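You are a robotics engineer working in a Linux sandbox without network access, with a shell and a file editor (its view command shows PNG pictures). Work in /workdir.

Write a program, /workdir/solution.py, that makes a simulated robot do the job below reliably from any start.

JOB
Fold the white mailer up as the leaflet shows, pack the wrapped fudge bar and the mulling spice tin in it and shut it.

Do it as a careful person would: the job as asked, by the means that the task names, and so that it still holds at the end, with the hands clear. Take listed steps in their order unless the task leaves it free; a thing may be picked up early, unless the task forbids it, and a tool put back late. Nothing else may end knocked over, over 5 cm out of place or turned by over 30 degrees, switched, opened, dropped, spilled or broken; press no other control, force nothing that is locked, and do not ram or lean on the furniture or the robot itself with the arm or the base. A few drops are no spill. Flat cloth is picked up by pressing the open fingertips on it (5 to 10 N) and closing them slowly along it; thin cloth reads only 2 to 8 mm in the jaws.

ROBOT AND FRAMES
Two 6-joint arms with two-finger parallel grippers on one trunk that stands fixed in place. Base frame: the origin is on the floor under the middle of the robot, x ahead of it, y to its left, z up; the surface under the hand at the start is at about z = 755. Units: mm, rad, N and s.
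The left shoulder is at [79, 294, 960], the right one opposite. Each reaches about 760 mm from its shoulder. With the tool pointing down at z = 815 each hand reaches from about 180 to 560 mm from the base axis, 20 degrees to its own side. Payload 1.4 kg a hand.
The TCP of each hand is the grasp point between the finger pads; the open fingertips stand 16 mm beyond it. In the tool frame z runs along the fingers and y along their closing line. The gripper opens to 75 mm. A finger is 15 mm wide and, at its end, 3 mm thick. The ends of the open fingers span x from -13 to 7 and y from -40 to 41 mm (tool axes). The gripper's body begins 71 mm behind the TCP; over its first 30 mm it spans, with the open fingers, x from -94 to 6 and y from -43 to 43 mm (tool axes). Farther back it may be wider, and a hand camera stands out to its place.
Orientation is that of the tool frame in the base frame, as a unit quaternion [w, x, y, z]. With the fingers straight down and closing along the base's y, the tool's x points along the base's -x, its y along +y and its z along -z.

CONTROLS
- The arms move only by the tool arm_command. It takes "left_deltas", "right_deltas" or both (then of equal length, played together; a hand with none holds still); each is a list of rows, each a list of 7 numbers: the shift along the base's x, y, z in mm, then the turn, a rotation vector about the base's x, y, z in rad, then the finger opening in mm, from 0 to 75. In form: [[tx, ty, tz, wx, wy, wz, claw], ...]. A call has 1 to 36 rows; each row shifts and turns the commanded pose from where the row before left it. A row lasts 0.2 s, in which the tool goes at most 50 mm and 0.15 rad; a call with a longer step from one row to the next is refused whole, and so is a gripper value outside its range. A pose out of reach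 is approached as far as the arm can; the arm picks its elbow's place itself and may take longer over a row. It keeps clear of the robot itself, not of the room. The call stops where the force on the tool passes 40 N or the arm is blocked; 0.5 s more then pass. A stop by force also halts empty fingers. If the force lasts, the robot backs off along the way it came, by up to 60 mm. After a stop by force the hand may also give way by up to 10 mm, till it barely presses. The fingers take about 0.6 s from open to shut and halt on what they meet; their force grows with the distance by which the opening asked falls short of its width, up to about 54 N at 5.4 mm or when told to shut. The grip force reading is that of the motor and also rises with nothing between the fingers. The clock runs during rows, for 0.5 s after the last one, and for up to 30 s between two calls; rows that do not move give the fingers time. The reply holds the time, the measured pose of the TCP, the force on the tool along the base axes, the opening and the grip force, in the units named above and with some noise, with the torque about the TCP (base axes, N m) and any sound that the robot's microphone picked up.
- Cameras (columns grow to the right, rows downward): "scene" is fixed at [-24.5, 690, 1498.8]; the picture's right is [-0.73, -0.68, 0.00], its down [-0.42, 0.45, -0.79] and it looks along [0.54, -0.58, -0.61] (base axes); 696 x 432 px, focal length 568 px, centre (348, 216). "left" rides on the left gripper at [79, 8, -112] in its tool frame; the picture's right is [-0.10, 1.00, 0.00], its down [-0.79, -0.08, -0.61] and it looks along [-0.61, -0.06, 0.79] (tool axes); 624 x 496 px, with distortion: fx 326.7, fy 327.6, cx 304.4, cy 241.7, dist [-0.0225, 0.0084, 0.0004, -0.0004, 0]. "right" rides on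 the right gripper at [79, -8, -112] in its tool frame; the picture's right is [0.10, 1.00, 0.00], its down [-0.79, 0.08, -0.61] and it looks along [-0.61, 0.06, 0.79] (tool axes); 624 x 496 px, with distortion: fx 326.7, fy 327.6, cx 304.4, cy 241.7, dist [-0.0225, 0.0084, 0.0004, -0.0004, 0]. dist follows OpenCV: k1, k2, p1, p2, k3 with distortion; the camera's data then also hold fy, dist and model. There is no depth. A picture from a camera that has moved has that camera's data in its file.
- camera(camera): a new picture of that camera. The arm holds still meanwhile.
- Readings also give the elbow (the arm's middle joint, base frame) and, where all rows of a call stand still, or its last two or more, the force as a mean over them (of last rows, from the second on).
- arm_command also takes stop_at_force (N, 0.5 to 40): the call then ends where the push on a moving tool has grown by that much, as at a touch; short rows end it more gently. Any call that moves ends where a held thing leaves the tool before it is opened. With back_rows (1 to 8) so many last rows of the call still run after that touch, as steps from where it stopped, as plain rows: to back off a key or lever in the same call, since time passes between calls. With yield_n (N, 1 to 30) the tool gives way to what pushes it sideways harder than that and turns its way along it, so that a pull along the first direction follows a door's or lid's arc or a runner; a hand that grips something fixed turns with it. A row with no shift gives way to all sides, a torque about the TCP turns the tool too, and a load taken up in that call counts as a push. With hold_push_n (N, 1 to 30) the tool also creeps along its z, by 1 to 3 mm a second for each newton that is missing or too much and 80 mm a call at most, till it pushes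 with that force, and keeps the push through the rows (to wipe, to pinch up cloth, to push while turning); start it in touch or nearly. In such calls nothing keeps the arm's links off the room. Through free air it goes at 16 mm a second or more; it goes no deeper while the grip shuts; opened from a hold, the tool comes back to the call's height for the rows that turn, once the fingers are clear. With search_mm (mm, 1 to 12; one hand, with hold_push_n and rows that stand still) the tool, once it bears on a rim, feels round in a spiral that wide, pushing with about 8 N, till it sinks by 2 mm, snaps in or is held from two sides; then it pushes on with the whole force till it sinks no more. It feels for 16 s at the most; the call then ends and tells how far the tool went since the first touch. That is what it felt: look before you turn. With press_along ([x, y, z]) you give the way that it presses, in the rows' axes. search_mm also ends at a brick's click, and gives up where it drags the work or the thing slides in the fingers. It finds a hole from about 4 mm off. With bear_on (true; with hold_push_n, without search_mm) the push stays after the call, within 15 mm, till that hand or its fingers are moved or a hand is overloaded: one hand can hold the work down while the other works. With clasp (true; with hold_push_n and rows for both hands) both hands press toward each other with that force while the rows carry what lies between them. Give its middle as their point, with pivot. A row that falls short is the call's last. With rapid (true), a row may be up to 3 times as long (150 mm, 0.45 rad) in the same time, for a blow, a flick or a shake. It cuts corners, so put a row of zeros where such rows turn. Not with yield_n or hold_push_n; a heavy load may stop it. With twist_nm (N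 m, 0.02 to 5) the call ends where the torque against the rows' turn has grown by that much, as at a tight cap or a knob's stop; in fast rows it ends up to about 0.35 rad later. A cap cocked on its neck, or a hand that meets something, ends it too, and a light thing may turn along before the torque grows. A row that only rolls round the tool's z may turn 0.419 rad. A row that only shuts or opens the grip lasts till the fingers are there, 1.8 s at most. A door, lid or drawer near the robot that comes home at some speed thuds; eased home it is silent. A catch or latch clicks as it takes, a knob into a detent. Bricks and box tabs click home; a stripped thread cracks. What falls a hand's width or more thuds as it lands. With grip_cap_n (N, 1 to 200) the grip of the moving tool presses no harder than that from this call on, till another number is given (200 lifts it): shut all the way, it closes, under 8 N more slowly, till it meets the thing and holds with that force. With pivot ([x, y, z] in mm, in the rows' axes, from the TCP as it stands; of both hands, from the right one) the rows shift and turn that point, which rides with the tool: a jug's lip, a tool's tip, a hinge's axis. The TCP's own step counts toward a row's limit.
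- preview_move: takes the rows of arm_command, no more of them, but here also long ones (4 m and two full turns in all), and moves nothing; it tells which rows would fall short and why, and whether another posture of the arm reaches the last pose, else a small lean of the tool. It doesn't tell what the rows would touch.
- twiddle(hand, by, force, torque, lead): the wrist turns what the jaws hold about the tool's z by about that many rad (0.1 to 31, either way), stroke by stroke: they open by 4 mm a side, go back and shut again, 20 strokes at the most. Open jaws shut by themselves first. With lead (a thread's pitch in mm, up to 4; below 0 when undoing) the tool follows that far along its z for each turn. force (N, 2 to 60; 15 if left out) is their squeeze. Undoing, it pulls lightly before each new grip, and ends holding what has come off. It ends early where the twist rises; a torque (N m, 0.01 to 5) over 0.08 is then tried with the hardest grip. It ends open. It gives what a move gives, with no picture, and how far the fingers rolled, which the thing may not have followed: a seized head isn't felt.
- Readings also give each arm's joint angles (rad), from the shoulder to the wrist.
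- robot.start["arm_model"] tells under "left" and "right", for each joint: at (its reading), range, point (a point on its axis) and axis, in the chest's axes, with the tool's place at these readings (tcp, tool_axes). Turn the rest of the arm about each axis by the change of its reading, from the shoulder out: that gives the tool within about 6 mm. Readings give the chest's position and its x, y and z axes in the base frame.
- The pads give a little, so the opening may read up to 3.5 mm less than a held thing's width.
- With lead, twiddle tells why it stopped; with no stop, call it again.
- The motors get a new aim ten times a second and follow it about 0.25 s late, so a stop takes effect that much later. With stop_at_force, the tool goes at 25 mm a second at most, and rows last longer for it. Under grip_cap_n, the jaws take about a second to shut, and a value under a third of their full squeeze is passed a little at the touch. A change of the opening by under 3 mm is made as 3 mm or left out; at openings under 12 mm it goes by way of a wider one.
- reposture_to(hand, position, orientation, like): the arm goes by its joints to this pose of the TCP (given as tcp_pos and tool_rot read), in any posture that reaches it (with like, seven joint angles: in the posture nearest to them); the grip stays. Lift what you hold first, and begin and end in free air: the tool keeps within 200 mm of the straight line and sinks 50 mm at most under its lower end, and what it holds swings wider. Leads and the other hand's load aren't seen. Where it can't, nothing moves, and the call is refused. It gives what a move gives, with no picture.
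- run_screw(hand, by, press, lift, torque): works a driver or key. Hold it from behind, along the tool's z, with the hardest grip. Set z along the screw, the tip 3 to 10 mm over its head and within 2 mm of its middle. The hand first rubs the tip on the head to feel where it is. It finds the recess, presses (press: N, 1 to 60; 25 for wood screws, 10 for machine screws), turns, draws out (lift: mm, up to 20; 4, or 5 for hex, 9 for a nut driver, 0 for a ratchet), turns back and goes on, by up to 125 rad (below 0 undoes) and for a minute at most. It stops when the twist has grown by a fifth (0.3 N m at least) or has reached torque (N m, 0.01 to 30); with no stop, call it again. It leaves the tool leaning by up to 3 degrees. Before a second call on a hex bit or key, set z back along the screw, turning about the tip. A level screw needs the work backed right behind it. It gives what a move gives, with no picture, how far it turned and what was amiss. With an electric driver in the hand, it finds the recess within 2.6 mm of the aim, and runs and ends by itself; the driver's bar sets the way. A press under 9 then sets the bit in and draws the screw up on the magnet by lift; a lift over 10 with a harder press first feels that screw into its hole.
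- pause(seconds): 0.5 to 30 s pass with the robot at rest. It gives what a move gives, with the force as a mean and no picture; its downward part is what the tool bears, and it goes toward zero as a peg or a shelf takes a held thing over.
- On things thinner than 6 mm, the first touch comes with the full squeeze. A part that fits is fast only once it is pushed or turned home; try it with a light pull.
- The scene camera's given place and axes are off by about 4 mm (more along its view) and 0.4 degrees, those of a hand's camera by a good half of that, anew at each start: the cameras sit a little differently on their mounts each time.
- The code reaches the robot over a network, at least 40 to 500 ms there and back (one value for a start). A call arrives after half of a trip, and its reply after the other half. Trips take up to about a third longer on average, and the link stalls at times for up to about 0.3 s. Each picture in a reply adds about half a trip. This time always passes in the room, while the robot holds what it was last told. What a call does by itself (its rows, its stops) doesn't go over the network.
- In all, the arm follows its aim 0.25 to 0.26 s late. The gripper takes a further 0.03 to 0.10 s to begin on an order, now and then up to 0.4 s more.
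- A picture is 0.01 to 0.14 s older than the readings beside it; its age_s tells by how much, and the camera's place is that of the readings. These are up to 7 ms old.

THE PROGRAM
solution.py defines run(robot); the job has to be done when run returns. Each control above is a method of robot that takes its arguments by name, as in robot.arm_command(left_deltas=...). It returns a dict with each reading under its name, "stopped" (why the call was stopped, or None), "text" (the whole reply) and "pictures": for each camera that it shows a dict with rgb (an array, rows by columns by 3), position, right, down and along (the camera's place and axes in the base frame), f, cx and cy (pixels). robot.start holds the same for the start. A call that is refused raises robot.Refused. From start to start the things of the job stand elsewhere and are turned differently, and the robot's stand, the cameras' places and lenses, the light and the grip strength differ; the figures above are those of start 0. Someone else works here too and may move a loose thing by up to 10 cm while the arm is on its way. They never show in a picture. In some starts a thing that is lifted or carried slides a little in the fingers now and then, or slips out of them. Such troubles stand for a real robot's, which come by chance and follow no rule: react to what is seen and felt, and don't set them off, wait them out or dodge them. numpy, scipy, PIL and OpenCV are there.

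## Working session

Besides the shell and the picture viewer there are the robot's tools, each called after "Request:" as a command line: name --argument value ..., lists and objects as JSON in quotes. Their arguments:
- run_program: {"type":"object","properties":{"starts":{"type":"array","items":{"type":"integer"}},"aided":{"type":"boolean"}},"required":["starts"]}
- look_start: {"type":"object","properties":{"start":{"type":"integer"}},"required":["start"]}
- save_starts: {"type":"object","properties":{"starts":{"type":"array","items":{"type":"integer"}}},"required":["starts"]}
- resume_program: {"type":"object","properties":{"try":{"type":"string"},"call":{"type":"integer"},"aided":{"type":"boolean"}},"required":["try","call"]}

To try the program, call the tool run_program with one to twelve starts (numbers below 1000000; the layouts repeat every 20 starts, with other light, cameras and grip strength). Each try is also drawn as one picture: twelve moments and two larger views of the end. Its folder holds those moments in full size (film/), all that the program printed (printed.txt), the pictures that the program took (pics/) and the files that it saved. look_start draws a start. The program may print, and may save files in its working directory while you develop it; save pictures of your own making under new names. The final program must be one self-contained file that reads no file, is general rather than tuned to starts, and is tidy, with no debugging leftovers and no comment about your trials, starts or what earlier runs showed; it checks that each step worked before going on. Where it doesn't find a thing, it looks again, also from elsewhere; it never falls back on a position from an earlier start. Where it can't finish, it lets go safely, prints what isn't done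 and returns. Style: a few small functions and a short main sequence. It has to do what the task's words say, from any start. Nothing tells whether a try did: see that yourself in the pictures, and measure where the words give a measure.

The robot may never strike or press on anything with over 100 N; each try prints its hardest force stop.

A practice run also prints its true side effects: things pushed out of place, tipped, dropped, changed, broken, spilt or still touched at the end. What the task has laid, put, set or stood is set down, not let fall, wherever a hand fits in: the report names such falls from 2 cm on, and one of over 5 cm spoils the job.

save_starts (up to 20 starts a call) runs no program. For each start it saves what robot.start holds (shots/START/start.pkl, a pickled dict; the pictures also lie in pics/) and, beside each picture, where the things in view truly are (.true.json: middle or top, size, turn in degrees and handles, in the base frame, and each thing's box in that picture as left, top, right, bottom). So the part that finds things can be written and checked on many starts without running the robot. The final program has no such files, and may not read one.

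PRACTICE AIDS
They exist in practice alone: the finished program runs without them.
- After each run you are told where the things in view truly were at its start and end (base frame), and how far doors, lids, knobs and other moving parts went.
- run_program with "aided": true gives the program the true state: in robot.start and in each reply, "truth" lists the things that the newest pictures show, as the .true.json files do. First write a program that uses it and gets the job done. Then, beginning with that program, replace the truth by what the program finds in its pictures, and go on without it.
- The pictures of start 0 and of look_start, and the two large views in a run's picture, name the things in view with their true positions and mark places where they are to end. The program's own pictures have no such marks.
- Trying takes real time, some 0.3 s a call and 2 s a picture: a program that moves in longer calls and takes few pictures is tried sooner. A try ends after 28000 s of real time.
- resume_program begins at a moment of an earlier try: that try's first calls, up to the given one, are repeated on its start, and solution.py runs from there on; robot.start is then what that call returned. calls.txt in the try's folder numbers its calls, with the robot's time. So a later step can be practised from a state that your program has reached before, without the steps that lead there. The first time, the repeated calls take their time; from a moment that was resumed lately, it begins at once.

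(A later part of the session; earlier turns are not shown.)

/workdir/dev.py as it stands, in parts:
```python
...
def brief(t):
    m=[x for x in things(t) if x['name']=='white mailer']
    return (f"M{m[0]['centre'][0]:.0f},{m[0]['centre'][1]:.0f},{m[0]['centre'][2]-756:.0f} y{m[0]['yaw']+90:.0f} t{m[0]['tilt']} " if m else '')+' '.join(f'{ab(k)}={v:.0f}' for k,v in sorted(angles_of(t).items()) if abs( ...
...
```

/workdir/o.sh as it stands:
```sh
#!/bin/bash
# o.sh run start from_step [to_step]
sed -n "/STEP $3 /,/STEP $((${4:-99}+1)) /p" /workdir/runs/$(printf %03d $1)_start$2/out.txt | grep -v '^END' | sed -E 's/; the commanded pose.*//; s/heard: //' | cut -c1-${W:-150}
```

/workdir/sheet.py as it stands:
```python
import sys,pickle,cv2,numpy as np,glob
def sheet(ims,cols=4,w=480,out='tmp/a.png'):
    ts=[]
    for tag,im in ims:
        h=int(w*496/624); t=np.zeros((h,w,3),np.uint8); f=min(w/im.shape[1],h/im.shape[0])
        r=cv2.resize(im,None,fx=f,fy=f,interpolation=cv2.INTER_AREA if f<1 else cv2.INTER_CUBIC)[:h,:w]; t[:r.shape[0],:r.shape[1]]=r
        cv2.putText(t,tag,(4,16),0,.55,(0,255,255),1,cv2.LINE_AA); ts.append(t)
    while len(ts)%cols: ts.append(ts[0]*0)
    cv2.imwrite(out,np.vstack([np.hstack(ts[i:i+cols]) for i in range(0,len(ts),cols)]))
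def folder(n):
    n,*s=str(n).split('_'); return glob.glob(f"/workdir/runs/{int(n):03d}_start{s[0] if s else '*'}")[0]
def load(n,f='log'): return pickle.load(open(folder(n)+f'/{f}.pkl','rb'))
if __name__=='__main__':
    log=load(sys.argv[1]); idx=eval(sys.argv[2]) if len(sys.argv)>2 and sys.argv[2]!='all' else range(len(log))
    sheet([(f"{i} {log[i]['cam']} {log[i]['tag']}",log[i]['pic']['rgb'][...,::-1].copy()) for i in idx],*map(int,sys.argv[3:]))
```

```bash
cd /workdir; python3 tmp/calls.py "[('70_162',245,252),('70_162',293,306)]" "M front back LO LT LI RO RT RI" | cut -c1-280; ./o.sh 70 160 10 10 | cut -c1-200; cat tmp/calls.py
```

```text
70_162
246 roll_side:1131 L[ -1. 244.  11.] tr[ 1.  1. -1.] w0.0/0 F44 M374,-9,0 y0 back=85 front=88 RT=-1  
247 roll_side:1132 L[ -0. 245.  10.] tr[ 0. -0.  0.] w0.0/0 F44 M374,-9,0 y0 back=85 front=88 RT=-1  
248 roll_side:1133 R[-52. -50.  52.] tr[-1. -0.  0.] w2.6/0 F58 M375,-11,14 y0 back=85 front=88 RO=8  
249 roll_side:1134 L[ -1. 235.  11.] tr[  1. -34.  13.] w0.0/0 F0 M375,-12,14 y0 back=85 front=88 RO=8  STOP
250 let_go:780 L[ -1. 234.  13.] tr[-0.  1. -1.] w11.7/12 F0 M375,-12,14 y0 back=85 front=88 RO=8  
251 let_go:781 L[ -1. 293.  47.] tr[ 0. -2.  6.] w12.1/12 F0 M375,-12,14 y0 back=85 front=88 RI=1 RO=8  
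252 let_go:783 L[ -9. 216. 202.] tr[-1. -1.  3.] w74.8/75 F0 M375,-12,14 y0 back=85 front=88 RI=1 RO=8  
70_162
294 roll_side:1131 R[  -3. -247.    9.] tr[3. 2. 1.] w0.0/0 F40 M374,-12,1 y-1 back=88 front=88 LI=97 LO=90 LT=82 RI=1 RT=1  
295 roll_side:1132 R[  -2. -244.    7.] tr[ 2. -1.  3.] w0.0/0 F40 M374,-12,1 y-1 back=88 front=88 LI=97 LO=90 LT=82 RI=1 RT=1  
296 roll_side:1132 R[   1. -244.   10.] tr[-1. -1.  0.] w0.0/0 F40 M374,-12,1 y-1 back=88 front=88 LI=97 LO=90 LT=82 RI=1 RT=1  
297 roll_side:1133 L[-56.  53.  52.] tr[ 0. -0. -0.] w2.6/0 F58 M373,-12,15 y-1 back=88 front=88 LI=97 LO=90 LT=82 RI=1 RT=1  
298 roll_side:1134 R[   2. -203.   23.] tr[-2.  1.  1.] w0.0/0 F40 M373,-12,15 y-1 back=88 front=88 LI=97 LO=90 LT=82 RI=1 RT=1  
299 roll_side:1135 L[-57.  47.  42.] tr[ 1. -2.  3.] w2.6/0 F58 M374,-11,1 y0 back=88 front=89 LI=97 LO=90 LT=82 RI=5 RO=10 RT=5  
300 roll_side:1137 R[  4. -71.  80.] tr[-4. -8. -2.] w71.9/72 F0 M374,-11,1 y0 back=88 front=88 LI=97 LO=90 LT=82 RI=12 RO=90 RT=60  
301 roll_side:1137 R[  5. -76.  33.] tr[-5. -6. -3.] w42.8/43 F1 M374,-12,1 y-1 back=88 front=88 LI=97 LO=90 LT=82 RI=47 RO=88 RT=96  
302 seat_tabs:1148 R[  4. -79.  34.] tr[-4. -5.  2.] w21.1/22 F5 M373,-12,1 y-1 back=88 front=89 LI=97 LO=90 LT=82 RI=63 RO=89 RT=98  
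303 seat_tabs:1150 R[  3. -86.  39.] tr[-3.  1.  4.] w8.5/0 F44 M374,-15,2 y-1 back=87 front=87 LI=98 LO=90 LT=82 RI=111 RO=90 RT=69  STOP
304 let_go:780 L[-57.  43.  47.] tr[-0. -0.  0.] w14.5/14 F0 M374,-15,2 y-1 back=87 front=87 LI=98 LO=90 LT=82 RI=111 RO=90 RT=69  
305 let_go:781 L[-60.  97.  93.] tr[ 1. -4.  4.] w14.5/14 F0 M374,-15,2 y-1 back=87 front=87 LI=98 LO=90 LT=82 RI=111 RO=90 RT=69  
306 let_go:783 L[-12. 154. 185.] tr[ 2. -4.  5.] w0.0/0 F40 M373,-15,2 y-1 back=87 front=88 LI=98 LT=82 RI=111 RO=90 RT=69  
STEP 10 lock the left side wall call 253 t572 real1497
 #44 255 lock_side:1164 R 0.76 0.76 0.76 0.76 M382,-2,-0 d1,-0 err-4,2,1 h7 front=84/88 back=86/88
 #45 263 lock_side:1170 L 0.80 0.79 0.65 0.73 0.80 0.79 0.67 0.73 M380,-1,0 d-5,-1 err-4,2,0 h4 front=87/88 back=84/86 LO=1
  STOP 267 roll_side:1134 stopped in row 4 (left hand): the force on the tool passed its limit at 40 N (the readings
Trouble: stopped in row 4 (left hand): the force on the tool passed its limit at 40 N (the readings are from after the stop)
 #46 275 lock_side:1164 R 0.81 0.79 0.81 0.79 M386,-6,-0 d6,-5 err-1,2,1 h6 front=87/88 back=84/86
 #47 283 lock_side:1170 L 0.76 0.75 0.64 0.67 0.74 0.75 0.66 0.65 M385,0,0 d-0,0 err-4,2,0 h4 front=87/88 back=83/85 LO=1
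  TEXT 298 seat_tabs:1154 click, click
STEP 11 lock the right side wall call 301 t681 real1877
import sys; sys.path.insert(0,'/workdir')
import sheet,numpy as np,sol
from dev import *
np.set_printoptions(precision=0,suppress=True,linewidth=200)
show=sys.argv[2].split() if len(sys.argv)>2 else []
for run,lo,hi in eval(sys.argv[1]):
    print(run)
    for c in sheet.load(run,'calls'):
        if lo<=c['n']<=hi:
            r=c['reply']; o=[]
            for s,h in sol.SIDES.items():
                if h+'_deltas' in c['kw']: o.append(f"{h[0].upper()}{c['tips'][s][:3,3]} tr{(c['aim'][s]-c['tips'][s])[:3,3]} w{r[h+'_width']:.1f}/{c['kw'][h+'_deltas'][-1][-1]:.0f} F{r[h+'_finger_force']:.0f}")
            if o: print(c['n'],c['at'].split(':')[0][:9]+':'+c['at'].split(':')[1],*o,*[x for x in brief(r.get('truth')).split() if x.split('=')[0] in show or x[0] in 'My' and 'M' in show],'CLICK'*r['text'].count('click'),'STOP' if r['stopped'] else '')
```

```bash
cd /workdir; cat > tmp/f1.py <<'EOF'
import sys; sys.path.insert(0,'/workdir')
import sheet,numpy as np,sol
np.set_printoptions(precision=0,suppress=True,linewidth=200)
for run,lo,hi in eval(sys.argv[1]):
    print(run)
    for c in sheet.load(run,'calls'):
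        if lo<=c['n']<=hi:
            r=c['reply']
            if 'left_wrist_force' not in r: continue
            print(c['n'],c['at'],*[f"{h[0].upper()}{'*' if h+'_deltas' in c['kw'] else ' '}F{np.array(r[h+'_wrist_force'])} T{np.array(r[h+'_torque'])*1000} q{np.degrees(r[h+'_joint angles'])}" for h in ('left','right')], (r['stopped'] or '')[:40])
EOF
python3 tmp/f1.py "[('70_162',245,250),('70_162',296,304),('70_160',264,268),('70_160',284,290)]"; python3 - <<'EOF'
import sys; sys.path.insert(0,'/workdir')
import sheet
for c in sheet.load('70_162','calls'):
    if c['n'] in (249,303): print(c['reply']['text'][:1500]); print(c['kw'])
EOF
```

```text
70_162
246 roll_side:1131 L*F[-1. -1.  2.] T[ 40.  20. -30.] q[-14.  50.   0. 101.  45.  36. -17.] R F[-1. -0.  9.] T[-10. -70.  10.] q[ 31.  20.   0. 131.   4.  55. -56.] 
247 roll_side:1132 L*F[-3. -1.  1.] T[ 60.   0. -20.] q[-14.  51.   0. 100.  46.  36. -18.] R F[-1. -0. 10.] T[-50. -60.  30.] q[ 31.  20.   0. 131.   4.  55. -56.] 
248 roll_side:1133 L F[-2. -1.  1.] T[ 60.  10. -50.] q[-14.  51.   0. 100.  46.  36. -18.] R*F[ 2.  2. -1.] T[-180.   40.    0.] q[ 26.  19.   0. 137.  -5.  46. -56.] 
249 roll_side:1134 L*F[ 0. -0.  1.] T[-100.   30.   20.] q[-13.  51.   0. 102.  44.  34. -16.] R F[ 0. -1.  0.] T[-60.  10.  30.] q[ 26.  19.   0. 137.  -5.  46. -56.] stopped in row 3 (left hand): the force 
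250 let_go:780 L*F[1. 0. 2.] T[ 20. -60. -10.] q[-13.  51.   0. 101.  44.  34. -16.] R F[-0.  1.  0.] T[-50. -20. -10.] q[ 26.  19.   0. 137.  -5.  46. -56.] 
70_162
296 roll_side:1132 L F[-0. -1.  9.] T[100. -10.  70.] q[ 33.  18.   0. 134.  -1.  51. -45.] R*F[-0. -0. -2.] T[  0. -70. -10.] q[-14.  53.   0.  95.  52.  41. -27.] 
297 roll_side:1133 L*F[ 2. -0.  0.] T[130.  20.  40.] q[ 28.  17.   0. 140. -10.  41. -46.] R F[ 1. -1. -1.] T[  0. -40.   0.] q[-14.  53.   0.  95.  52.  41. -27.] 
298 roll_side:1134 L F[ 1. -1. -1.] T[ 90.  70. -10.] q[ 28.  17.   0. 140. -10.  41. -46.] R*F[ 4. -2. -3.] T[ 10. -20.  50.] q[ -8.  46.   0. 105.  39.  39. -15.] 
299 roll_side:1135 L*F[-2.  1. 11.] T[150. -60.  60.] q[ 33.  18.   0. 134.  -1.  51. -45.] R F[ 2. -0. -1.] T[20.  0. 10.] q[ -8.  46.   0. 105.  38.  39. -15.] 
300 roll_side:1137 L F[-0.  0. 10.] T[-100.   30.   70.] q[ 33.  18.   0. 134.  -1.  51. -45.] R*F[-2. -1.  2.] T[150. -60.  20.] q[ 34.  17.   0. 120.  17. 101.  28.] 
301 roll_side:1137 L F[-1.  1. 10.] T[-80. -50.  20.] q[ 33.  18.   0. 134.  -1.  51. -45.] R*F[-0.  1.  3.] T[50. 10. 10.] q[ 37.  26.   0. 119.  13. 108.  28.] 
302 seat_tabs:1148 L F[-1.  0. 10.] T[ 50. -70. -10.] q[ 33.  18.   0. 134.  -1.  51. -45.] R*F[ 2.  3. -4.] T[  40. -120.  -70.] q[ 37.  26.   0. 119.  13. 108.  28.] 
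303 seat_tabs:1150 L F[0. 0. 2.] T[ -40. -100.   20.] q[ 33.  17.   0. 134.  -1.  50. -46.] R*F[-0. -1. -0.] T[-190.   40. -140.] q[ 36.  25.   0. 119.  16. 109.  28.] stopped in row 7 (left hand): the force 
304 let_go:780 L*F[0. 0. 0.] T[-10. -20. -30.] q[ 33.  17.   0. 134.  -1.  50. -46.] R F[-1. -0.  0.] T[-70.  30. -20.] q[ 36.  25.   0. 119.  16. 109.  28.] 
70_160
264 roll_side:1131 L*F[-0.  0.  1.] T[ 20.  20. -30.] q[-13.  50.   0. 101.  43.  39. -21.] R F[-1. -1. 10.] T[ 80. -60. -10.] q[ 32.  20.   0. 132.  -1.  54. -51.] 
265 roll_side:1132 L*F[-3. -2.  2.] T[ 60. -30.   0.] q[-13.  50.   0. 101.  43.  39. -21.] R F[-1.  1.  8.] T[100. -30. -40.] q[ 32.  20.   0. 132.  -1.  54. -51.] 
266 roll_side:1133 L F[-1. -1.  0.] T[ 60. -70. -20.] q[-13.  50.   0. 100.  43.  39. -21.] R*F[ 2.  2. -2.] T[-100.  -10.   10.] q[ 27.  19.   0. 137. -10.  45. -51.] 
267 roll_side:1134 L*F[-1. -0.  0.] T[-50.  20.  40.] q[-10.  50.   0. 103.  39.  38. -16.] R F[ 0. -0. -0.] T[-110.  -10.    0.] q[ 27.  19.   0. 137. -10.  45. -51.] stopped in row 4 (left hand): the force 
268 let_go:780 L*F[0. 1. 2.] T[-30. -50.   0.] q[-10.  50.   0. 103.  39.  37. -16.] R F[-1. -0. -1.] T[-120.  -30.   20.] q[ 27.  19.   0. 137. -10.  45. -51.] 
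70_160
284 roll_side:1131 L*F[-1.  0.  2.] T[  40.  -30. -100.] q[-13.  51.   0.  98.  44.  40. -21.] R F[-1. -1. 15.] T[-230.   80.    0.] q[ 32.  19.   0. 131.  -0.  54. -51.] 
285 roll_side:1132 L*F[-1. -1.  2.] T[ 40. -20.  10.] q[-13.  52.   0.  98.  44.  39. -21.] R F[-2. -1. 14.] T[-370.   70.    0.] q[ 32.  19.   0. 131.  -0.  54. -51.] 
286 roll_side:1132 L*F[-1. -0. -1.] T[40.  0. 40.] q[-13.  52.   0.  98.  44.  39. -21.] R F[-0. -2. 15.] T[-350.   50.  -40.] q[ 32.  19.   0. 131.  -0.  54. -51.] 
287 roll_side:1133 L F[-1. -0. -1.] T[10. 20.  0.] q[-13.  52.   0.  98.  44.  39. -21.] R*F[1. 1. 3.] T[-340.   80.  -80.] q[ 27.  19.   0. 137. -11.  44. -52.] 
288 roll_side:1134 L*F[ 2.  0. -1.] T[ 30. -30. -40.] q[ -7.  44.   0. 108.  32.  37.  -9.] R F[1. 0. 2.] T[-150.   20.  -40.] q[ 27.  19.   0. 137. -11.  44. -52.] 
289 roll_side:1135 L F[ 2.  1. -1.] T[-10.  20.  30.] q[ -7.  44.   0. 108.  32.  37.  -9.] R*F[-0. -1. 14.] T[-550.   40.    0.] q[ 32.  19.   0. 131.  -1.  54. -51.] 
290 roll_side:1137 L*F[-3.  2.  2.] T[-130.   20.  -10.] q[ 36.  16.   0. 121.  12. 100.  34.] R F[ 0.  0. 13.] T[-530.   50.   20.] q[ 32.  19.   0. 131.  -1.  54. -51.] 
time_s: 539.4
left_tcp_pos: [382.9, 239.2, 780.4]
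left_tool_rot: [-0.008, -0.044, 0.877, -0.479]
left_wrist_force: [0.5, -0.2, 0.7]
left_torque: [-0.1, 0.03, 0.02]
left_width: 0.0
left_finger_force: 0.1
left_joint angles: [-0.223, 0.883, 0.0, 1.772, 0.77, 0.599, -0.272]
left_elbow: [278.8, 349.9, 1128.1]
right_tcp_pos: [329.9, -65.9, 809.7]
right_tool_rot: [-0.319, 0.662, -0.611, -0.293]
right_wrist_force: [0.1, -0.7, 0.4]
right_torque: [-0.06, 0.01, 0.03]
right_width: 2.6
right_finger_force: 58.0
right_joint angles: [0.461, 0.323, 0.0, 2.388, -0.08, 0.798, -0.979]
right_elbow: [153.1, -254.0, 1210.2]
left joints allow a turn about the tool's z of: [1.745, -2.443]
chest position: [-0.0, -0.0, 960.0]
chest axes: [[1.0, 0.0, 0.0], [0.0, 1.0, 0.0], [0.0, 0.0, 1.0]]
stops so far: 1, the hardest at 40 N
stopped in row 3 (left hand): the force on the tool passed its limit at 40 N (the readings are from after the stop); the commanded pose is now the measured one
{'left_deltas': [[-0.785340200402743, -10.87939433498434, 3.3857444406817194, 0.002621043350208483, -0.005650774196610324, -0.003764784819902614, 0.0], [-0.411642856216929, -8.365265627216331, -0.2023584359698134, -0.0007122930335661476, 0.0014651668477508191, -0.0020598182844267427, 0.0], [-0.424053805058918, -8.352925120568102, -0.2097783108583826, -0.000654824332164206, 0.0015154716567297903, -0.0021280569006181076, 0.0], [-0.4354452127681725, -8.340174678615767, -0.21847035142718596, -0.0005891397555094556, 0.0015626534626081467, -0.002191541599780726, 0.0], [-0.4456003634759327, -8.32709542942905, -0.2284239395332861, -0.0005155937012031632, 0.001605980409013973, -0.002249259991073521, 0.0], [0.04550887622963273, 1.6649726701033387, 8.404460717301504, -0.0001248218388264119, -0.012727154890282364, 0.022652157513641503, 0.0], [-0.6322300183385892, -0.5947256575814208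, 8.368238991605494, -5.411800475487167e-05, -0.01266748613256136, 0.015624303019996432, 0.0]]}
time_s: 657.6
left_tcp_pos: [310.6, 37.8, 819.5]
left_tool_rot: [0.277, 0.645, 0.644, -0.304]
left_wrist_force: [0.2, 0.2, 1.5]
left_torque: [-0.04, -0.1, 0.02]
left_width: 2.4
left_finger_force: 58.3
left_joint angles: [0.576, 0.302, 0.0, 2.335, -0.016, 0.867, -0.801]
left_elbow: [143.0, 246.0, 1212.0]
right_tcp_pos: [380.7, -107.9, 802.3]
right_tool_rot: [0.237, -0.044, 0.97, -0.042]
right_wrist_force: [-0.4, -1.3, -0.5]
right_torque: [-0.19, 0.04, -0.14]
right_width: 8.5
right_finger_force: 43.6
right_joint angles: [0.632, 0.429, 0.0, 2.075, 0.272, 1.899, 0.48]
right_elbow: [164.9, -223.0, 1199.9]
right joints allow a turn about the tool's z of: [1.571, -2.618]
chest position: [-0.0, -0.0, 960.0]
chest axes: [[1.0, 0.0, 0.0], [0.0, 1.0, 0.0], [0.0, 0.0, 1.0]]
stops so far: 2, the hardest at 40 N
stopped in row 7 (left hand): the force on the tool passed its limit at 40 N (the readings are from after the stop); the commanded pose is now the measured one
{'right_deltas': [[2.1420880739167387, 0.3487825538411329, 0.5613083499206368, 0.006936524134014437, -0.009154840319233148, -1.5522885943100736e-05, 15.0], [0.0, 0.0, 0.0, -6.01005482384762e-19, 7.216513460486677e-18, 3.343668039751983e-18, 15.0], [2.8488161040577324, 2.0789143534028938, 4.911801055529509, 0.0024816249316097316, -0.0033891488948926676, 5.867713563980787e-06, 15.0], [-0.011054061834556705, -0.008084803198059376, 1.6680435307534935, -8.71353101432988e-07, 1.213035810887889e-06, 4.08441327118391e-08, 15.0], [-0.011050383139036057, -0.00807769466811692, 1.6680039928689894, -9.244310039274078e-07, 1.2658447375248519e-06, 7.149435484604457e-09, 15.0], [-0.014972139288033759, -0.010991949321336847, 2.0017966735952086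, -2.7624375424892303e-07, 1.7595343381661647e-07, 4.1768814145401766e-07, 0.0], [0.0, 0.0, 0.0, 4.2197755722897705e-18, -1.1233488939888758e-17, -7.790625890033832e-18, 0.0], [0.0, 0.0, 0.0, 4.2197755722897705e-18, -1.1233488939888758e-17, -7.790625890033832e-18, 0.0]], 'grip_cap_n': 200}
```

```bash
cd /workdir; sed -n 1,215p src/a_base.py
```

```text
"""Fold the white mailer, pack the fudge bar and the spice tin in it and shut it.

Lengths are in mm, angles in degrees and forces in N. A hand's pose is that of its fingertips in the mailer's frame:
the origin is on the table under the middle of the mailer's floor, x points toward its lid and y to the left.
A hand, or a side of the mailer, is named by the sign s of its y.
"""
import copy
import re
from contextlib import contextmanager, suppress
from functools import partial
from typing import NamedTuple

import cv2
import numpy as np
from scipy.optimize import least_squares
from scipy.spatial.transform import Rotation

LEFT, RIGHT = 1, -1
SIDES = {LEFT: 'left', RIGHT: 'right'}
TABLE = 755.0


class Stuck(Exception):
    """A step did not work."""


def require(condition, trouble):
    if not condition:
        raise Stuck(trouble)


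# ---------------------------------------------------------------- geometry

def vec(*a):
    return np.array(a, float)


def unit(v):
    return v / (np.linalg.norm(v, axis=-1, keepdims=True) + 1e-12)


def turn(v):
    return cv2.Rodrigues(np.radians(np.asarray(v, float)))[0]


def turn_of(R):
    return np.degrees(Rotation.from_matrix(R[:3, :3]).as_rotvec())


def rx(angle):
    return turn((angle, 0, 0))


def ry(angle):
    return turn((0, angle, 0))


def rz(angle):
    return turn((0, 0, angle))


def rigid(R=np.eye(3), p=(0, 0, 0)):
    T = np.eye(4)
    T[:3, :3], T[:3, 3] = R, p
    return T


def about(point, R):
    return rigid(R, point - R @ point)


def shift(x=0, y=0, z=0):
    return rigid(p=(x, y, z))


def apply(T, P):
    return np.asarray(P, float) @ T[:3, :3].T + T[:3, 3]


def inv(T):
    return rigid(T[:3, :3].T, -T[:3, :3].T @ T[:3, 3])


def blend(A, B, f):
    return rigid(turn(f * turn_of(B @ inv(A))) @ A[:3, :3], A[:3, 3] + f * (B - A)[:3, 3])


def distance(A, B):
    return np.linalg.norm((A - B)[:3, 3])


def yaw_of(T):
    return np.degrees(np.arctan2(T[1, 0], T[0, 0]))


def inside(outline, P):
    a = np.array(outline, float)
    b = np.roll(a, -1, 0)
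    x, y = P[..., :1], P[..., 1:2]
    cut = a[:, 0] + (y - a[:, 1]) * (b[:, 0] - a[:, 0]) / (b[:, 1] - a[:, 1] + 1e-12)
    return (((a[:, 1] > y) != (b[:, 1] > y)) & (x < cut)).sum(-1) % 2 == 1


def hand(s, p, yaw=0, pitch=0, roll=0):
    """A pose of the left hand, or its mirror image for the right. Unturned, the fingers point down and the camera
    looks ahead; pitch lifts the fingers that way, roll swings them to the left and yaw turns all about the vertical."""
    return rigid(rz(s * yaw) @ rx(s * roll) @ ry(180 - pitch), (p[0], s * p[1], p[2]))


def withdrawn(pose, by):
    return pose @ shift(z=-by)


def down(force):
    return vec(0, 0, -force)


# ---------------------------------------------------------------- the arms

JOINTS = [0, 1, 3, 4, 5, 6]
JOINT_STIFFNESS = vec(80, 80, 80, 10, 10, 10) * 1000
JOINT_FRICTION = np.radians([0.2, 0.56, 0.45, 0.33, 0.33, 0.27])
JOINT_ERROR = np.radians([0.7, 0.7, 0.7, 2.5, 2.5, 2.5])
TIP = shift(6, 0, 15)
CAMERA_MOUNT = {LEFT: rigid(turn((-28.45, -31.35, 91.77)), (79.5, 7.9, -112.2)),
                RIGHT: rigid(turn((-30.58, -27.70, 81.11)), (79.3, -7.6, -111.5))}
FINGER_OUTLINE = vec((8.3, 15.2, -35.8), (8.1, 6.3, -13.9), (8.0, 1.4, 15.0), (8.5, 0, 15.3), (-4.9, 0, 12.3),
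                     (-26.3, 0, -12))
FINGER_PARTS = [vec((8.5, 0, 15.3), (8, 1.4, 15), (-5, 0, 12.3), (8, 6.3, -14), (8, 0, -14), (-28, 0, -14),
                    (-28, 5, -14)),
                vec((8, 6.3, -14), (8, 0, -14), (-28, 0, -14), (8, 26, -64), (8, 0, -64), (-75, 0, -64),
                    (-75, 26, -64))]
GRASP = hand(LEFT, (-2, 0, 1), 0, 30)
LOAD = apply(TIP @ inv(GRASP), [(x, y, z) for x in (-48, 48) for y in (-25, 25) for z in (-2, 20)])
HAND_BODY = vec(*[(x, y, z) for x in (-94, 10) for y in (-48, 48) for z in (-60, -125)])


class Arm:
    """One arm: its kinematics, the errors of its readings and the pose that it was last told."""

    def __init__(self, s, start):
        self.name = SIDES[s]
        model, chest = start['arm_model'][self.name], vec(*start['chest position'])
        self.home = np.array(model['at'])[JOINTS]
        self.limits = np.array(model['range'])[JOINTS]
        self.points = np.array(model['point'])[JOINTS] + chest
        self.axes = unit(np.array(model['axis'])[JOINTS])
        self.rest = rigid(Rotation.from_matrix(np.array(model['tool_axes']).T).as_matrix(), model['tcp'] + chest)
        self.offsets, self.bias = np.zeros(6), np.zeros(3)
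        self.mount, self.lag = CAMERA_MOUNT[s], np.zeros(6)
        self.read(start)
        self.grip = self.width
        self.restart()
        self.stopped = False

    def read(self, reply):
        w, *xyz = reply[self.name + '_tool_rot']
        self.reading = rigid(Rotation.from_quat([*xyz, w]).as_matrix(), reply[self.name + '_tcp_pos'])
        self.q = self.solve(self.reading, np.array(reply[self.name + '_joint angles'])[JOINTS])
        self.width = reply[self.name + '_width']

    def restart(self):
        """After a stop, the robot takes the measured pose as its command."""
        self.told, self.push, self.stopped = self.reading, np.zeros((2, 3)), True
        self.wanted, self.loaded, self.way = self.q, self.q, np.zeros(6)

    def chain(self, q):
        T, points, axes = np.eye(4), [], []
        for point, axis, angle in zip(self.points, self.axes, np.degrees(q - self.home)):
            points.append(apply(T, point))
            axes.append(T[:3, :3] @ axis)
            T = T @ about(point, turn(axis * angle))
        return T @ self.rest, np.array(points), np.array(axes)

    def solve(self, goal, q):
        for _ in range(40):
            T, points, axes = self.chain(q)
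            miss = np.r_[(goal - T)[:3, 3], 200 * np.radians(turn_of(goal @ inv(T)))]
            if np.abs(miss).max() < 0.03:
                return q
            J = np.vstack([np.cross(axes, T[:3, 3] - points).T, 200 * axes.T])
            step = np.linalg.solve(J.T @ J + 30 * np.eye(6), J.T @ miss)
            q = np.clip(q + step * min(1, 0.3 / np.abs(step).max()), *(self.limits + [-0.3, 0.3]).T)
        raise Stuck(f'the {self.name} hand cannot reach {goal[:3, 3].round()}')

    def tool(self, q):
        """Where the tool truly is at these joint readings."""
        return shift(*self.bias) @ self.chain(q + self.offsets)[0]

    def joints_for(self, tips, q):
        return self.solve(shift(*-self.bias) @ tips @ inv(TIP), q + self.offsets) - self.offsets

    def row(self, tips, push, grip):
        """The next row. It leads the soft joints by their friction and by as much as the push bends them."""
        self.wanted, self.push, self.grip = self.joints_for(tips, self.wanted), push, grip
        T, points, axes = self.chain(self.wanted)
        torques = np.cross(axes, (T @ TIP)[:3, 3] - points) @ push[0] + axes @ push[1]
        loaded = self.wanted + torques / JOINT_STIFFNESS
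        travel, self.loaded = loaded - self.loaded, loaded
        self.way = np.where(np.abs(travel) > 4e-4, np.sign(travel), self.way)
        self.lag = self.lag * np.exp(-np.abs(travel) / 0.5)
        T = self.chain(np.clip(loaded + self.way * JOINT_FRICTION + self.lag, *(self.limits + [0.02, -0.02]).T))[0]
        step, spin = (T - self.told)[:3, 3], turn_of(T @ inv(self.told))
        step, spin = step / max(1, np.linalg.norm(step) / 49), spin / max(1, np.linalg.norm(spin) / 8.5)
        self.told = rigid(turn(spin) @ self.told[:3, :3], self.told[:3, 3] + step)
        return [*step.tolist(), *np.radians(spin).tolist(), float(grip)]

    def learn_lag(self):
        """Put what is missing in free air down to the joints, or after a stop to the command that the robot took."""
        if self.stopped:
            wanted, self.stopped = self.chain(self.wanted)[0], False
            self.told = rigid((self.reading @ inv(wanted) @ self.told)[:3, :3],
                              (self.told + self.reading - wanted)[:3, 3])
        else:
            miss = self.wanted - self.q
```

```bash
cd /workdir; grep -H "STOP.*40 N" runs/0[5-7]*/out.txt | sed -e 's/runs\///; s/\/out.txt://; s/: the force.*//' ; python3 - <<'EOF'
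import sys; sys.path.insert(0,'/workdir')
import sheet,numpy as np
for run,n in (('70_162',249),('70_160',267)):
    for c in sheet.load(run,'calls'):
        if c['n']==n:
            for t in c['reply'].get('truth',[]):
                print(run,{k:v for k,v in t.items() if k in('name','middle','top','size','turn')})
EOF
```

```text
059_start5  STOP 126 fold_front:901 stopped in row 2 (left hand)
062_start1  STOP 128 fold_back:942 stopped in row 21 (left hand)
062_start1  STOP 139 fold_back:942 stopped in row 21 (left hand)
062_start3  STOP 125 fold_back:942 stopped in row 20 (left hand)
062_start3  STOP 136 fold_back:942 stopped in row 20 (left hand)
062_start4  STOP 163 fold_back:942 stopped in row 21 (left hand)
062_start4  STOP 174 fold_back:942 stopped in row 21 (left hand)
062_start5  STOP 135 fold_back:942 stopped in row 21 (left hand)
065_start107  STOP 292 seat_tabs:1086 stopped in row 3 (left hand)
065_start111  STOP 67 peel:876 stopped in row 4 (left hand)
066_start113  STOP 144 peel:886 stopped in row 2 (left hand)
066_start120  STOP 360 seat_tabs:1109 stopped in row 2 (right hand)
066_start128  STOP 119 peel:884 stopped in row 4 (left hand)
067_start105  STOP 117 peel:895 stopped in row 2 (left hand)
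067_start105  STOP 268 roll_side:1103 stopped in row 4 (left hand)
067_start113  STOP 449 leaning:820 stopped in row 8 (right hand)
067_start113  STOP 462 leaning:820 stopped in row 8 (right hand)
069_start173  STOP 116 peel:910 stopped in row 4 (left hand)
069_start175  STOP 282 seat_tabs:1127 stopped in row 2 (left hand)
070_start160  STOP 267 roll_side:1134 stopped in row 4 (left hand)
070_start162  STOP 249 roll_side:1134 stopped in row 3 (left hand)
070_start162  STOP 303 seat_tabs:1150 stopped in row 7 (left hand)
070_start162  STOP 393 roll_side:1134 stopped in row 4 (right hand)
70_162 {'name': 'white mailer', 'size': [176.0, 108.0, 3.0]}
70_162 {'name': 'wrapped fudge bar', 'size': [92.0, 46.0, 18.0]}
70_162 {'name': 'white mailer inside', 'top': [379.0, -12.0, 771.0], 'size': [132.0, 81.0]}
70_162 {'name': 'mulling spice tin', 'size': [81.0, 49.0, 18.0]}
70_162 {'name': 'white mailer right front ear'}
70_162 {'name': 'white mailer front wall'}
70_162 {'name': 'white mailer left inner wall'}
70_162 {'name': 'white mailer left wall top'}
70_162 {'name': 'white mailer right back ear'}
70_162 {'name': 'white mailer right outer wall'}
70_162 {'name': 'white mailer back wall'}
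70_162 {'name': 'white mailer right wall top'}
70_162 {'name': 'white mailer left outer wall'}
70_162 {'name': 'white mailer left front ear'}
70_162 {'name': 'white mailer lid'}
70_162 {'name': 'white mailer right lid wing'}
70_160 {'name': 'white mailer', 'size': [176.0, 108.0, 3.0]}
70_160 {'name': 'wrapped fudge bar', 'size': [92.0, 46.0, 18.0]}
70_160 {'name': 'white mailer inside', 'top': [390.0, -4.0, 772.0], 'size': [132.0, 81.0]}
70_160 {'name': 'mulling spice tin', 'size': [81.0, 49.0, 18.0]}
70_160 {'name': 'white mailer right front ear'}
70_160 {'name': 'white mailer front wall'}
70_160 {'name': 'white mailer left inner wall'}
70_160 {'name': 'white mailer left wall top'}
70_160 {'name': 'white mailer right back ear'}
70_160 {'name': 'white mailer right outer wall'}
70_160 {'name': 'white mailer left outer wall'}
70_160 {'name': 'white mailer back wall'}
70_160 {'name': 'white mailer right wall top'}
70_160 {'name': 'white mailer left front ear'}
70_160 {'name': 'white mailer lid'}
70_160 {'name': 'white mailer right lid wing'}
```

```bash
cd /workdir; python3 - <<'EOF'
import sys; sys.path.insert(0,'/workdir')
import sheet,numpy as np
for run,n in (('70_162',249),('70_160',267),('67_105',268)):
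    for c in sheet.load(run,'calls'):
        if c['n']==n:
            for t in c['reply'].get('truth',[]):
                if 'mailer' not in t['name']: print(run,{k:v for k,v in t.items() if 'box' not in k})
            print(c['tips'][1][:3,3].round(), c['reply']['left_tcp_pos'])
EOF
ls runs/070_start162 runs/070_start162/film; cat sheet.py | head -40
```

```text
70_162 {'name': 'wrapped fudge bar', 'centre': [381.0, 311.0, 764.0], 'size': [92.0, 46.0, 18.0], 'yaw': -159.0, 'tilt': 0, 'foot_top_z': [755.0, 773.0]}
70_162 {'name': 'mulling spice tin', 'centre': [403.0, -379.0, 764.0], 'size': [81.0, 49.0, 18.0], 'yaw': -94.0, 'tilt': 0, 'foot_top_z': [755.0, 773.0]}
[ -1. 235.  11.] [382.9, 239.2, 780.4]
70_160 {'name': 'wrapped fudge bar', 'centre': [578.0, 449.0, 764.0], 'size': [92.0, 46.0, 18.0], 'yaw': -136.0, 'tilt': 0, 'foot_top_z': [755.0, 773.0]}
70_160 {'name': 'mulling spice tin', 'centre': [589.0, -283.0, 764.0], 'size': [81.0, 49.0, 18.0], 'yaw': -66.0, 'tilt': 0, 'foot_top_z': [755.0, 773.0]}
[ -1. 225.  10.] [387.0, 233.5, 768.1]
67_105 {'name': 'wrapped fudge bar', 'centre': [511.0, 474.0, 764.0], 'size': [92.0, 46.0, 18.0], 'yaw': -93.0, 'tilt': 0, 'foot_top_z': [755.0, 773.0]}
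67_105 {'name': 'mulling spice tin', 'centre': [539.0, -357.0, 764.0], 'size': [81.0, 49.0, 18.0], 'yaw': -44.0, 'tilt': 0, 'foot_top_z': [755.0, 773.0]}
[  1. 226.   8.] [400.3, 238.4, 771.4]
runs/070_start162:
calls.pkl
calls.txt
ck_0.pkl
ck_1.pkl
ck_10.pkl
ck_11.pkl
ck_2.pkl
ck_3.pkl
ck_4.pkl
ck_5.pkl
ck_6.pkl
ck_7.pkl
ck_8.pkl
ck_9.pkl
film
film.png
log.pkl
out.txt
pics
printed.txt
solution.py

runs/070_start162/film:
00_0s.png
01_34s.png
02_57s.png
03_98s.png
04_144s.png
05_207s.png
06_267s.png
07_374s.png
08_513s.png
09_671s.png
10_746s.png
11_861s.png
import sys,pickle,cv2,numpy as np,glob
def sheet(ims,cols=4,w=480,out='tmp/a.png'):
    ts=[]
    for tag,im in ims:
        h=int(w*496/624); t=np.zeros((h,w,3),np.uint8); f=min(w/im.shape[1],h/im.shape[0])
        r=cv2.resize(im,None,fx=f,fy=f,interpolation=cv2.INTER_AREA if f<1 else cv2.INTER_CUBIC)[:h,:w]; t[:r.shape[0],:r.shape[1]]=r
        cv2.putText(t,tag,(4,16),0,.55,(0,255,255),1,cv2.LINE_AA); ts.append(t)
    while len(ts)%cols: ts.append(ts[0]*0)
    cv2.imwrite(out,np.vstack([np.hstack(ts[i:i+cols]) for i in range(0,len(ts),cols)]))
def folder(n):
    n,*s=str(n).split('_'); return glob.glob(f"/workdir/runs/{int(n):03d}_start{s[0] if s else '*'}")[0]
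def load(n,f='log'): return pickle.load(open(folder(n)+f'/{f}.pkl','rb'))
if __name__=='__main__':
    log=load(sys.argv[1]); idx=eval(sys.argv[2]) if len(sys.argv)>2 and sys.argv[2]!='all' else range(len(log))
    sheet([(f"{i} {log[i]['cam']} {log[i]['tag']}",log[i]['pic']['rgb'][...,::-1].copy()) for i in idx],*map(int,sys.argv[3:]))
```

```bash
cd /workdir; python3 tmp/calls.py "[('70_162',306,396)]" "M front RO RT RI" | cut -c1-150 | grep -v "survey\|park"
```

```text
70_162
306 let_go:783 L[-12. 154. 185.] tr[ 2. -4.  5.] w0.0/0 F40 M373,-15,2 y-1 front=88 RI=111 RO=90 RT=69  
307 let_go:780 R[  4. -85.  39.] tr[-1. -1.  0.] w20.6/20 F1 M374,-17,0 y-1 front=88 RI=93 RO=88 RT=68  
308 let_go:781 R[-33. -84.  98.] tr[ 1. -2.  2.] w20.7/20 F1 M342,-33,30 y-5 front=88 RI=90 RO=88 RT=67  
309 let_go:783 R[ -10. -213.  203.] tr[ 0. -2.  2.] w75.0/75 F0 M348,-17,0 y0 front=88 RI=64 RO=51 RT=52  
310 lock_side:1164 L[-11. 154. 185.] tr[ 1. -4.  5.] w0.0/0 F40 M348,-17,0 y0 front=88 RI=64 RO=51 RT=52  
312 lock_side:1164 L[-10. 154. 188.] tr[ 0. -4.  2.] w0.0/0 F40 M348,-17,0 y0 front=88 RI=64 RO=51 RT=52  
314 holding_f:854 L[-59.  45.  41.] tr[ 2. -4.  5.] w32.0/32 F0 M348,-17,0 y0 front=88 RI=64  
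315 holding_f:855 L[-58.  44.  40.] tr[ 1. -3.  5.] w2.6/0 F58 M346,-17,1 y0 front=88 RI=64  
316 holding_f:858 L[-57.  44.  41.] tr[ 1. -3.  4.] w2.6/0 F58 M372,-11,1 y0 front=88 RI=64  
317 holding_f:859 L[-58.  44.  42.] tr[ 2. -3.  3.] w2.6/0 F58 M371,-11,2 y-1 front=88 RI=64  
318 holding_f:859 L[-54.  40.  46.] tr[-2.  1. -1.] w2.6/0 F58 M375,-15,7 y-1 front=88 RI=64  
319 holding_f:860 L[-60.  48.  38.] tr[ 4. -7.  7.] w2.6/0 F58 M370,-8,1 y0 front=89 RI=64  
320 lock_side:1170 R[  -9. -214.  203.] tr[-1. -1.  2.] w75.0/75 F0 M370,-8,1 y0 front=89 RI=64  
322 roll_side:1139 R[  -2. -139.   56.] tr[ 2. -1.  2.] w75.0/75 F0 M370,-8,1 y0 front=89 RI=64 RO=51 RT=52  
323 roll_side:1140 R[ -4. -87.  39.] tr[  4.   5. -10.] w60.5/43 F57 M370,-8,0 y0 front=89 RI=96 RO=62 RT=23  
324 seat_tabs:1148 R[ -3. -87.  40.] tr[ 3.  3. -4.] w60.5/22 F57 M370,-8,0 y0 front=89 RI=96 RO=61 RT=23  
325 seat_tabs:1150 R[ -3. -87.  40.] tr[3. 2. 3.] w60.5/0 F57 M370,-8,1 y0 front=89 RI=96 RO=61 RT=23  
326 seat_tabs:1153 R[ -3. -87.  40.] tr[3. 2. 0.] w61.5/0 F8 M370,-8,0 y0 front=89 RI=90 RO=61 RT=30  
327 seat_tabs:1154 R[-19. -97.   9.] tr[19. 12. 17.] w54.2/0 F7 M370,-8,1 y0 front=89 RI=67 RO=53 RT=39  STOP
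328 seat_tabs:1154 L[-53.  49.  38.] tr[ 3. -7.  7.] w2.6/0 F58 M370,-8,1 y0 front=89 RI=67 RO=53 RT=39  
329 seat_tabs:1154 R[-20. -97.   9.] tr[20. 12. 17.] w54.2/0 F6 M370,-8,1 y0 front=89 RI=68 RO=52 RT=39  
330 seat_tabs:1150 R[-12. -88.  30.] tr[12.  2. 13.] w53.4/0 F52 M376,-14,7 y0 front=90 RI=73 RO=66 RT=16  
331 seat_tabs:1153 R[-12. -89.  30.] tr[12.  3. 10.] w53.6/0 F8 M376,-14,7 y0 front=90 RI=70 RO=65 RT=19  
332 seat_tabs:1154 R[ -20. -101.   10.] tr[20. 16. 16.] w49.6/0 F4 M373,-11,1 y-1 front=88 RI=62 RO=54 RT=36  STOP
333 seat_tabs:1154 L[-50.  48.  38.] tr[ 1. -6.  7.] w2.6/0 F58 M373,-11,1 y-1 front=88 RI=63 RO=54 RT=35  
334 seat_tabs:1154 R[ -22. -102.    9.] tr[22. 16. 17.] w49.3/0 F8 M373,-10,1 y-1 front=88 RI=62 RO=53 RT=36  
335 seat_tabs:1150 R[ -17. -100.   41.] tr[17. 15.  2.] w35.5/0 F54 M376,-10,3 y-1 front=89 RI=17 RO=69 RT=36  
336 seat_tabs:1153 R[-13. -95.  37.] tr[13. 10.  3.] w37.9/0 F9 M376,-10,1 y-1 front=88 RI=24 RO=68 RT=37  
337 seat_tabs:1154 R[ -15. -106.   17.] tr[15. 21.  9.] w43.7/0 F8 M376,-9,0 y-1 front=88 RI=48 RO=50 RT=45  
338 seat_tabs:1150 R[-13. -99.  42.] tr[13. 13.  1.] w36.0/0 F48 M376,-9,1 y-1 front=88 RI=12 RO=69 RT=42  
339 seat_tabs:1153 R[-12. -96.  37.] tr[12. 11.  3.] w37.7/0 F14 M376,-9,1 y-1 front=88 RI=21 RO=66 RT=42  
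340 seat_tabs:1154 R[ -17. -108.   12.] tr[17. 23. 14.] w45.1/0 F13 M376,-9,0 y-1 front=88 RI=50 RO=47 RT=48  
341 seat_tabs:1150 R[-13. -99.  43.] tr[13. 14.  0.] w35.9/0 F46 M376,-9,2 y-1 front=89 RI=9 RO=69 RT=43  
342 seat_tabs:1153 R[-11. -94.  37.] tr[11.  9.  3.] w38.2/0 F8 M376,-9,1 y-1 front=88 RI=22 RO=67 RT=41  
343 seat_tabs:1154 R[ -15. -106.   17.] tr[15. 21.  9.] w43.5/0 F9 M376,-9,0 y-1 front=88 RI=48 RO=50 RT=45  
344 seat_tabs:1157 R[ -18. -131.  143.] tr[-12.   1.   7.] w37.6/30 F49 M371,-48,51 y-2 front=91 RI=19 RO=34 RT=16  
345 holding_f:863 L[-57.  89. 103.] tr[-5. 23. 43.] w29.8/30 F0 M374,45,0 y21 front=91 RI=21 RT=27  STOP
346 holding_f:863 R[ -31. -130.  150.] tr[1. 0. 0.] w29.1/30 F0 M374,45,0 y21 front=91 RI=21 RT=27  
347 holding_f:863 L[-59. 110. 144.] tr[-2.  2.  1.] w29.8/30 F0 M374,45,0 y21 front=91 RI=21 RT=27  
348 holding_f:864 L[-10. 149. 189.] tr[0. 1. 1.] w0.0/0 F45 M374,45,0 y21 front=91 RI=21 RT=27  
349 let_go:783 L[-10. 149. 189.] tr[0. 1. 1.] w0.0/0 F44 M374,45,0 y21 front=91 RI=21 RT=27  
350 let_go:780 R[ -30. -130.  150.] tr[-0.  0. -0.] w41.1/41 F0 M374,45,0 y21 front=91 RI=21 RT=27  
351 let_go:781 R[ -58. -153.  211.] tr[ 0.  0. -0.] w41.1/41 F0 M374,45,0 y21 front=91 RI=21  
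352 let_go:783 R[ -11. -215.  203.] tr[ 1. -0.  2.] w75.0/75 F0 M374,45,0 y21 front=91 RI=21  
353 lock_side:1164 L[-10. 150. 189.] tr[-0.  0.  1.] w0.0/0 F44 M374,45,0 y21 front=91 RI=21  
355 lock_side:1164 L[-10. 149. 190.] tr[-0.  1. -0.] w0.0/0 F44 M374,45,0 y21 front=91 RI=21 RT=27  
357 holding_f:854 L[-54.  41.  44.] tr[-0. -0.  1.] w32.0/32 F0 M374,45,0 y21 front=91 RO=30  
358 holding_f:855 L[-52.  39.  46.] tr[-2.  2. -0.] w2.4/0 F58 M376,46,1 y21 front=91 RO=30  
359 holding_f:858 L[-54.  40.  46.] tr[-1.  1. -0.] w2.4/0 F58 M377,-9,3 y0 front=91 RI=21  
360 holding_f:859 L[-56.  40.  46.] tr[ 0.  1. -0.] w2.4/0 F58 M374,-10,3 y-1 front=91 RI=21  
361 holding_f:860 L[-56.  42.  43.] tr[ 0. -1.  2.] w2.4/0 F57 M374,-10,3 y-1 front=91 RI=21  
362 lock_side:1170 R[ -11. -216.  204.] tr[1. 1. 1.] w75.0/75 F0 M374,-10,3 y-1 front=91 RI=21  
364 roll_side:1131 R[  -2. -246.   10.] tr[ 2.  1. -0.] w0.0/0 F39 M374,-10,3 y-1 front=91 RI=21 RT=27  
365 roll_side:1132 R[  -3. -245.   10.] tr[ 3. -0.  0.] w0.0/0 F40 M374,-10,3 y-1 front=91 RI=21 RT=27  
366 roll_side:1132 R[   4. -244.   11.] tr[-4. -1. -1.] w0.0/0 F39 M374,-10,3 y-1 front=91 RI=21 RT=27  
367 roll_side:1133 L[-53.  47.  53.] tr[ 0.  1. -0.] w2.4/0 F58 M373,-10,16 y-1 front=91 RO=30 RT=27  
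368 roll_side:1134 R[   2. -203.   22.] tr[-2.  1.  2.] w0.0/0 F40 M373,-10,16 y-1 front=91 RI=21 RO=30 RT=27  
369 roll_side:1135 L[-54.  42.  43.] tr[ 1. -2.  2.] w2.4/0 F58 M373,-8,2 y0 front=91 RI=21 RO=30 RT=27  
370 roll_side:1137 R[  0. -79.  74.] tr[-0. -1.  4.] w71.6/72 F0 M373,-9,2 y0 front=90 RI=30 RO=30 RT=39  
371 roll_side:1137 R[ -3. -89.  26.] tr[3. 7. 3.] w42.5/43 F0 M373,-9,2 y0 front=90 RI=28 RO=30 RT=38  
372 seat_tabs:1148 R[  1. -83.  35.] tr[-1. -1.  1.] w21.4/22 F0 M373,-9,2 y0 front=90 RI=28 RO=30 RT=38  
373 seat_tabs:1150 R[  1. -86.  39.] tr[-1.  1.  4.] w2.0/0 F58 M373,-9,2 y0 front=90 RI=28 RO=30 RT=38  
374 seat_tabs:1157 R[ -29. -130.  149.] tr[-1. -0.  1.] w30.1/30 F0 M373,-9,2 y0 front=90 RI=28 RT=38  
375 holding_f:863 L[-66. 110. 145.] tr[ 2. -0.  1.] w30.4/30 F0 M373,-9,0 y0 front=90 RI=28 RO=30 RT=38  
376 holding_f:864 L[-12. 150. 189.] tr[2. 0. 1.] w0.0/0 F40 M373,-9,0 y0 front=90 RI=28 RO=30 RT=38  
377 let_go:783 L[-12. 150. 189.] tr[2. 0. 1.] w0.0/0 F40 M373,-9,0 y0 front=90 RI=28 RO=30 RT=38  
378 let_go:780 R[ -29. -129.  148.] tr[-1. -1.  1.] w42.2/42 F0 M373,-9,0 y0 front=90 RI=28 RO=30 RT=38  
379 let_go:781 R[ -54. -152.  210.] tr[-2. -1.  0.] w42.2/42 F0 M373,-9,0 y0 front=90 RI=28 RT=38  
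380 let_go:783 R[  -9. -214.  204.] tr[-1. -1.  1.] w75.0/75 F0 M373,-9,0 y0 front=90 RI=28 RO=30 RT=38  
381 lock_side:1164 L[-12. 150. 189.] tr[2. 0. 1.] w0.0/0 F39 M373,-9,0 y0 front=90 RI=28 RO=30 RT=38  
383 holding_f:854 L[-57.  41.  45.] tr[2. 0. 1.] w32.0/32 F0 M373,-9,0 y0 front=90 RI=28  
384 holding_f:855 L[-56.  40.  44.] tr[1. 1. 1.] w2.6/0 F58 M372,-9,1 y0 front=90 RI=28  
385 holding_f:858 L[-58.  42.  44.] tr[ 2. -1.  1.] w2.6/0 F58 M372,-9,1 y0 front=90 RI=28  
386 holding_f:859 L[-57.  40.  45.] tr[2. 1. 1.] w2.6/0 F58 M373,-12,2 y-1 front=90 RI=28  
387 holding_f:859 L[-57.  41.  45.] tr[1. 0. 1.] w2.6/0 F58 M373,-11,2 y-1 front=90  
388 holding_f:860 L[-56.  43.  42.] tr[ 1. -2.  3.] w2.6/0 F58 M373,-11,2 y-1 front=90  
389 lock_side:1170 R[  -9. -215.  203.] tr[-1. -0.  2.] w75.0/75 F0 M373,-11,2 y-1 front=90 RI=28  
391 roll_side:1131 R[   1. -244.   10.] tr[-1. -1. -0.] w0.0/0 F45 M373,-11,2 y-1 front=90 RI=28 RT=38  
392 roll_side:1133 L[-54.  50.  51.] tr[ 1. -1.  1.] w2.6/0 F58 M372,-9,14 y-1 front=90 RO=30 RT=38  
393 roll_side:1134 R[   4. -231.   14.] tr[-4. 30. 10.] w0.0/0 F0 M372,-9,14 y-1 front=90 RO=30 RT=38  STOP
394 let_go:780 L[-54.  50.  51.] tr[-0.  0. -0.] w14.5/15 F0 M373,-4,0 y0 front=90 RI=28 RO=31 RT=38  
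395 let_go:781 L[-53. 107.  93.] tr[-2. -0. -1.] w14.5/15 F0 M373,-4,0 y0 front=90 RI=28 RO=31 RT=38  
396 let_go:783 L[-11. 150. 189.] tr[1. 0. 1.] w0.0/0 F39 M373,-4,0 y0 front=90 RI=28 RO=31 RT=38  
```

```bash
cd /workdir; cat > tmp/s1.py <<'EOF'
import sys,glob; sys.path.insert(0,'/workdir')
import sheet,numpy as np,sol,pickle
from dev import *
np.set_printoptions(precision=0,suppress=True,linewidth=200)
out=[]
for d in sorted(glob.glob('/workdir/runs/06[7-9]_*')+glob.glob('/workdir/runs/070_*')):
    try: cs=pickle.load(open(d+'/calls.pkl','rb'))
    except Exception: continue
    cs=[c for c in cs if c['at'].startswith('roll_side')]
    for c in cs:
        b=brief(c['reply'].get('truth')).split()
        m=[x for x in b if x[0]=='M']
        if m and int(m[0].split(',')[2])>4:
            out.append((int(m[0].split(',')[2]),d[-12:],c['n'],[x for x in b if x[:2] in('LO','RO','LT','RT','LI','RI') and abs(float(x.split('=')[1]))<50]))
out.sort()
print(len(out)); print(*out[:8],sep='\n'); print(*out[-3:],sep='\n')
EOF
python3 tmp/s1.py
```

```text
144
(13, '067_start102', 246, ['RO=8'])
(13, '067_start102', 247, ['RO=8'])
(14, '067_start102', 278, [])
(14, '067_start102', 279, [])
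(14, '067_start105', 267, ['RO=8'])
(14, '067_start105', 268, ['RO=8'])
(14, '067_start120', 257, ['RO=9'])
(14, '067_start120', 258, ['RO=9'])
(16, '070_start162', 368, ['RI=21', 'RO=30', 'RT=27'])
(16, '070_start194', 321, [])
(17, '070_start194', 322, [])
```

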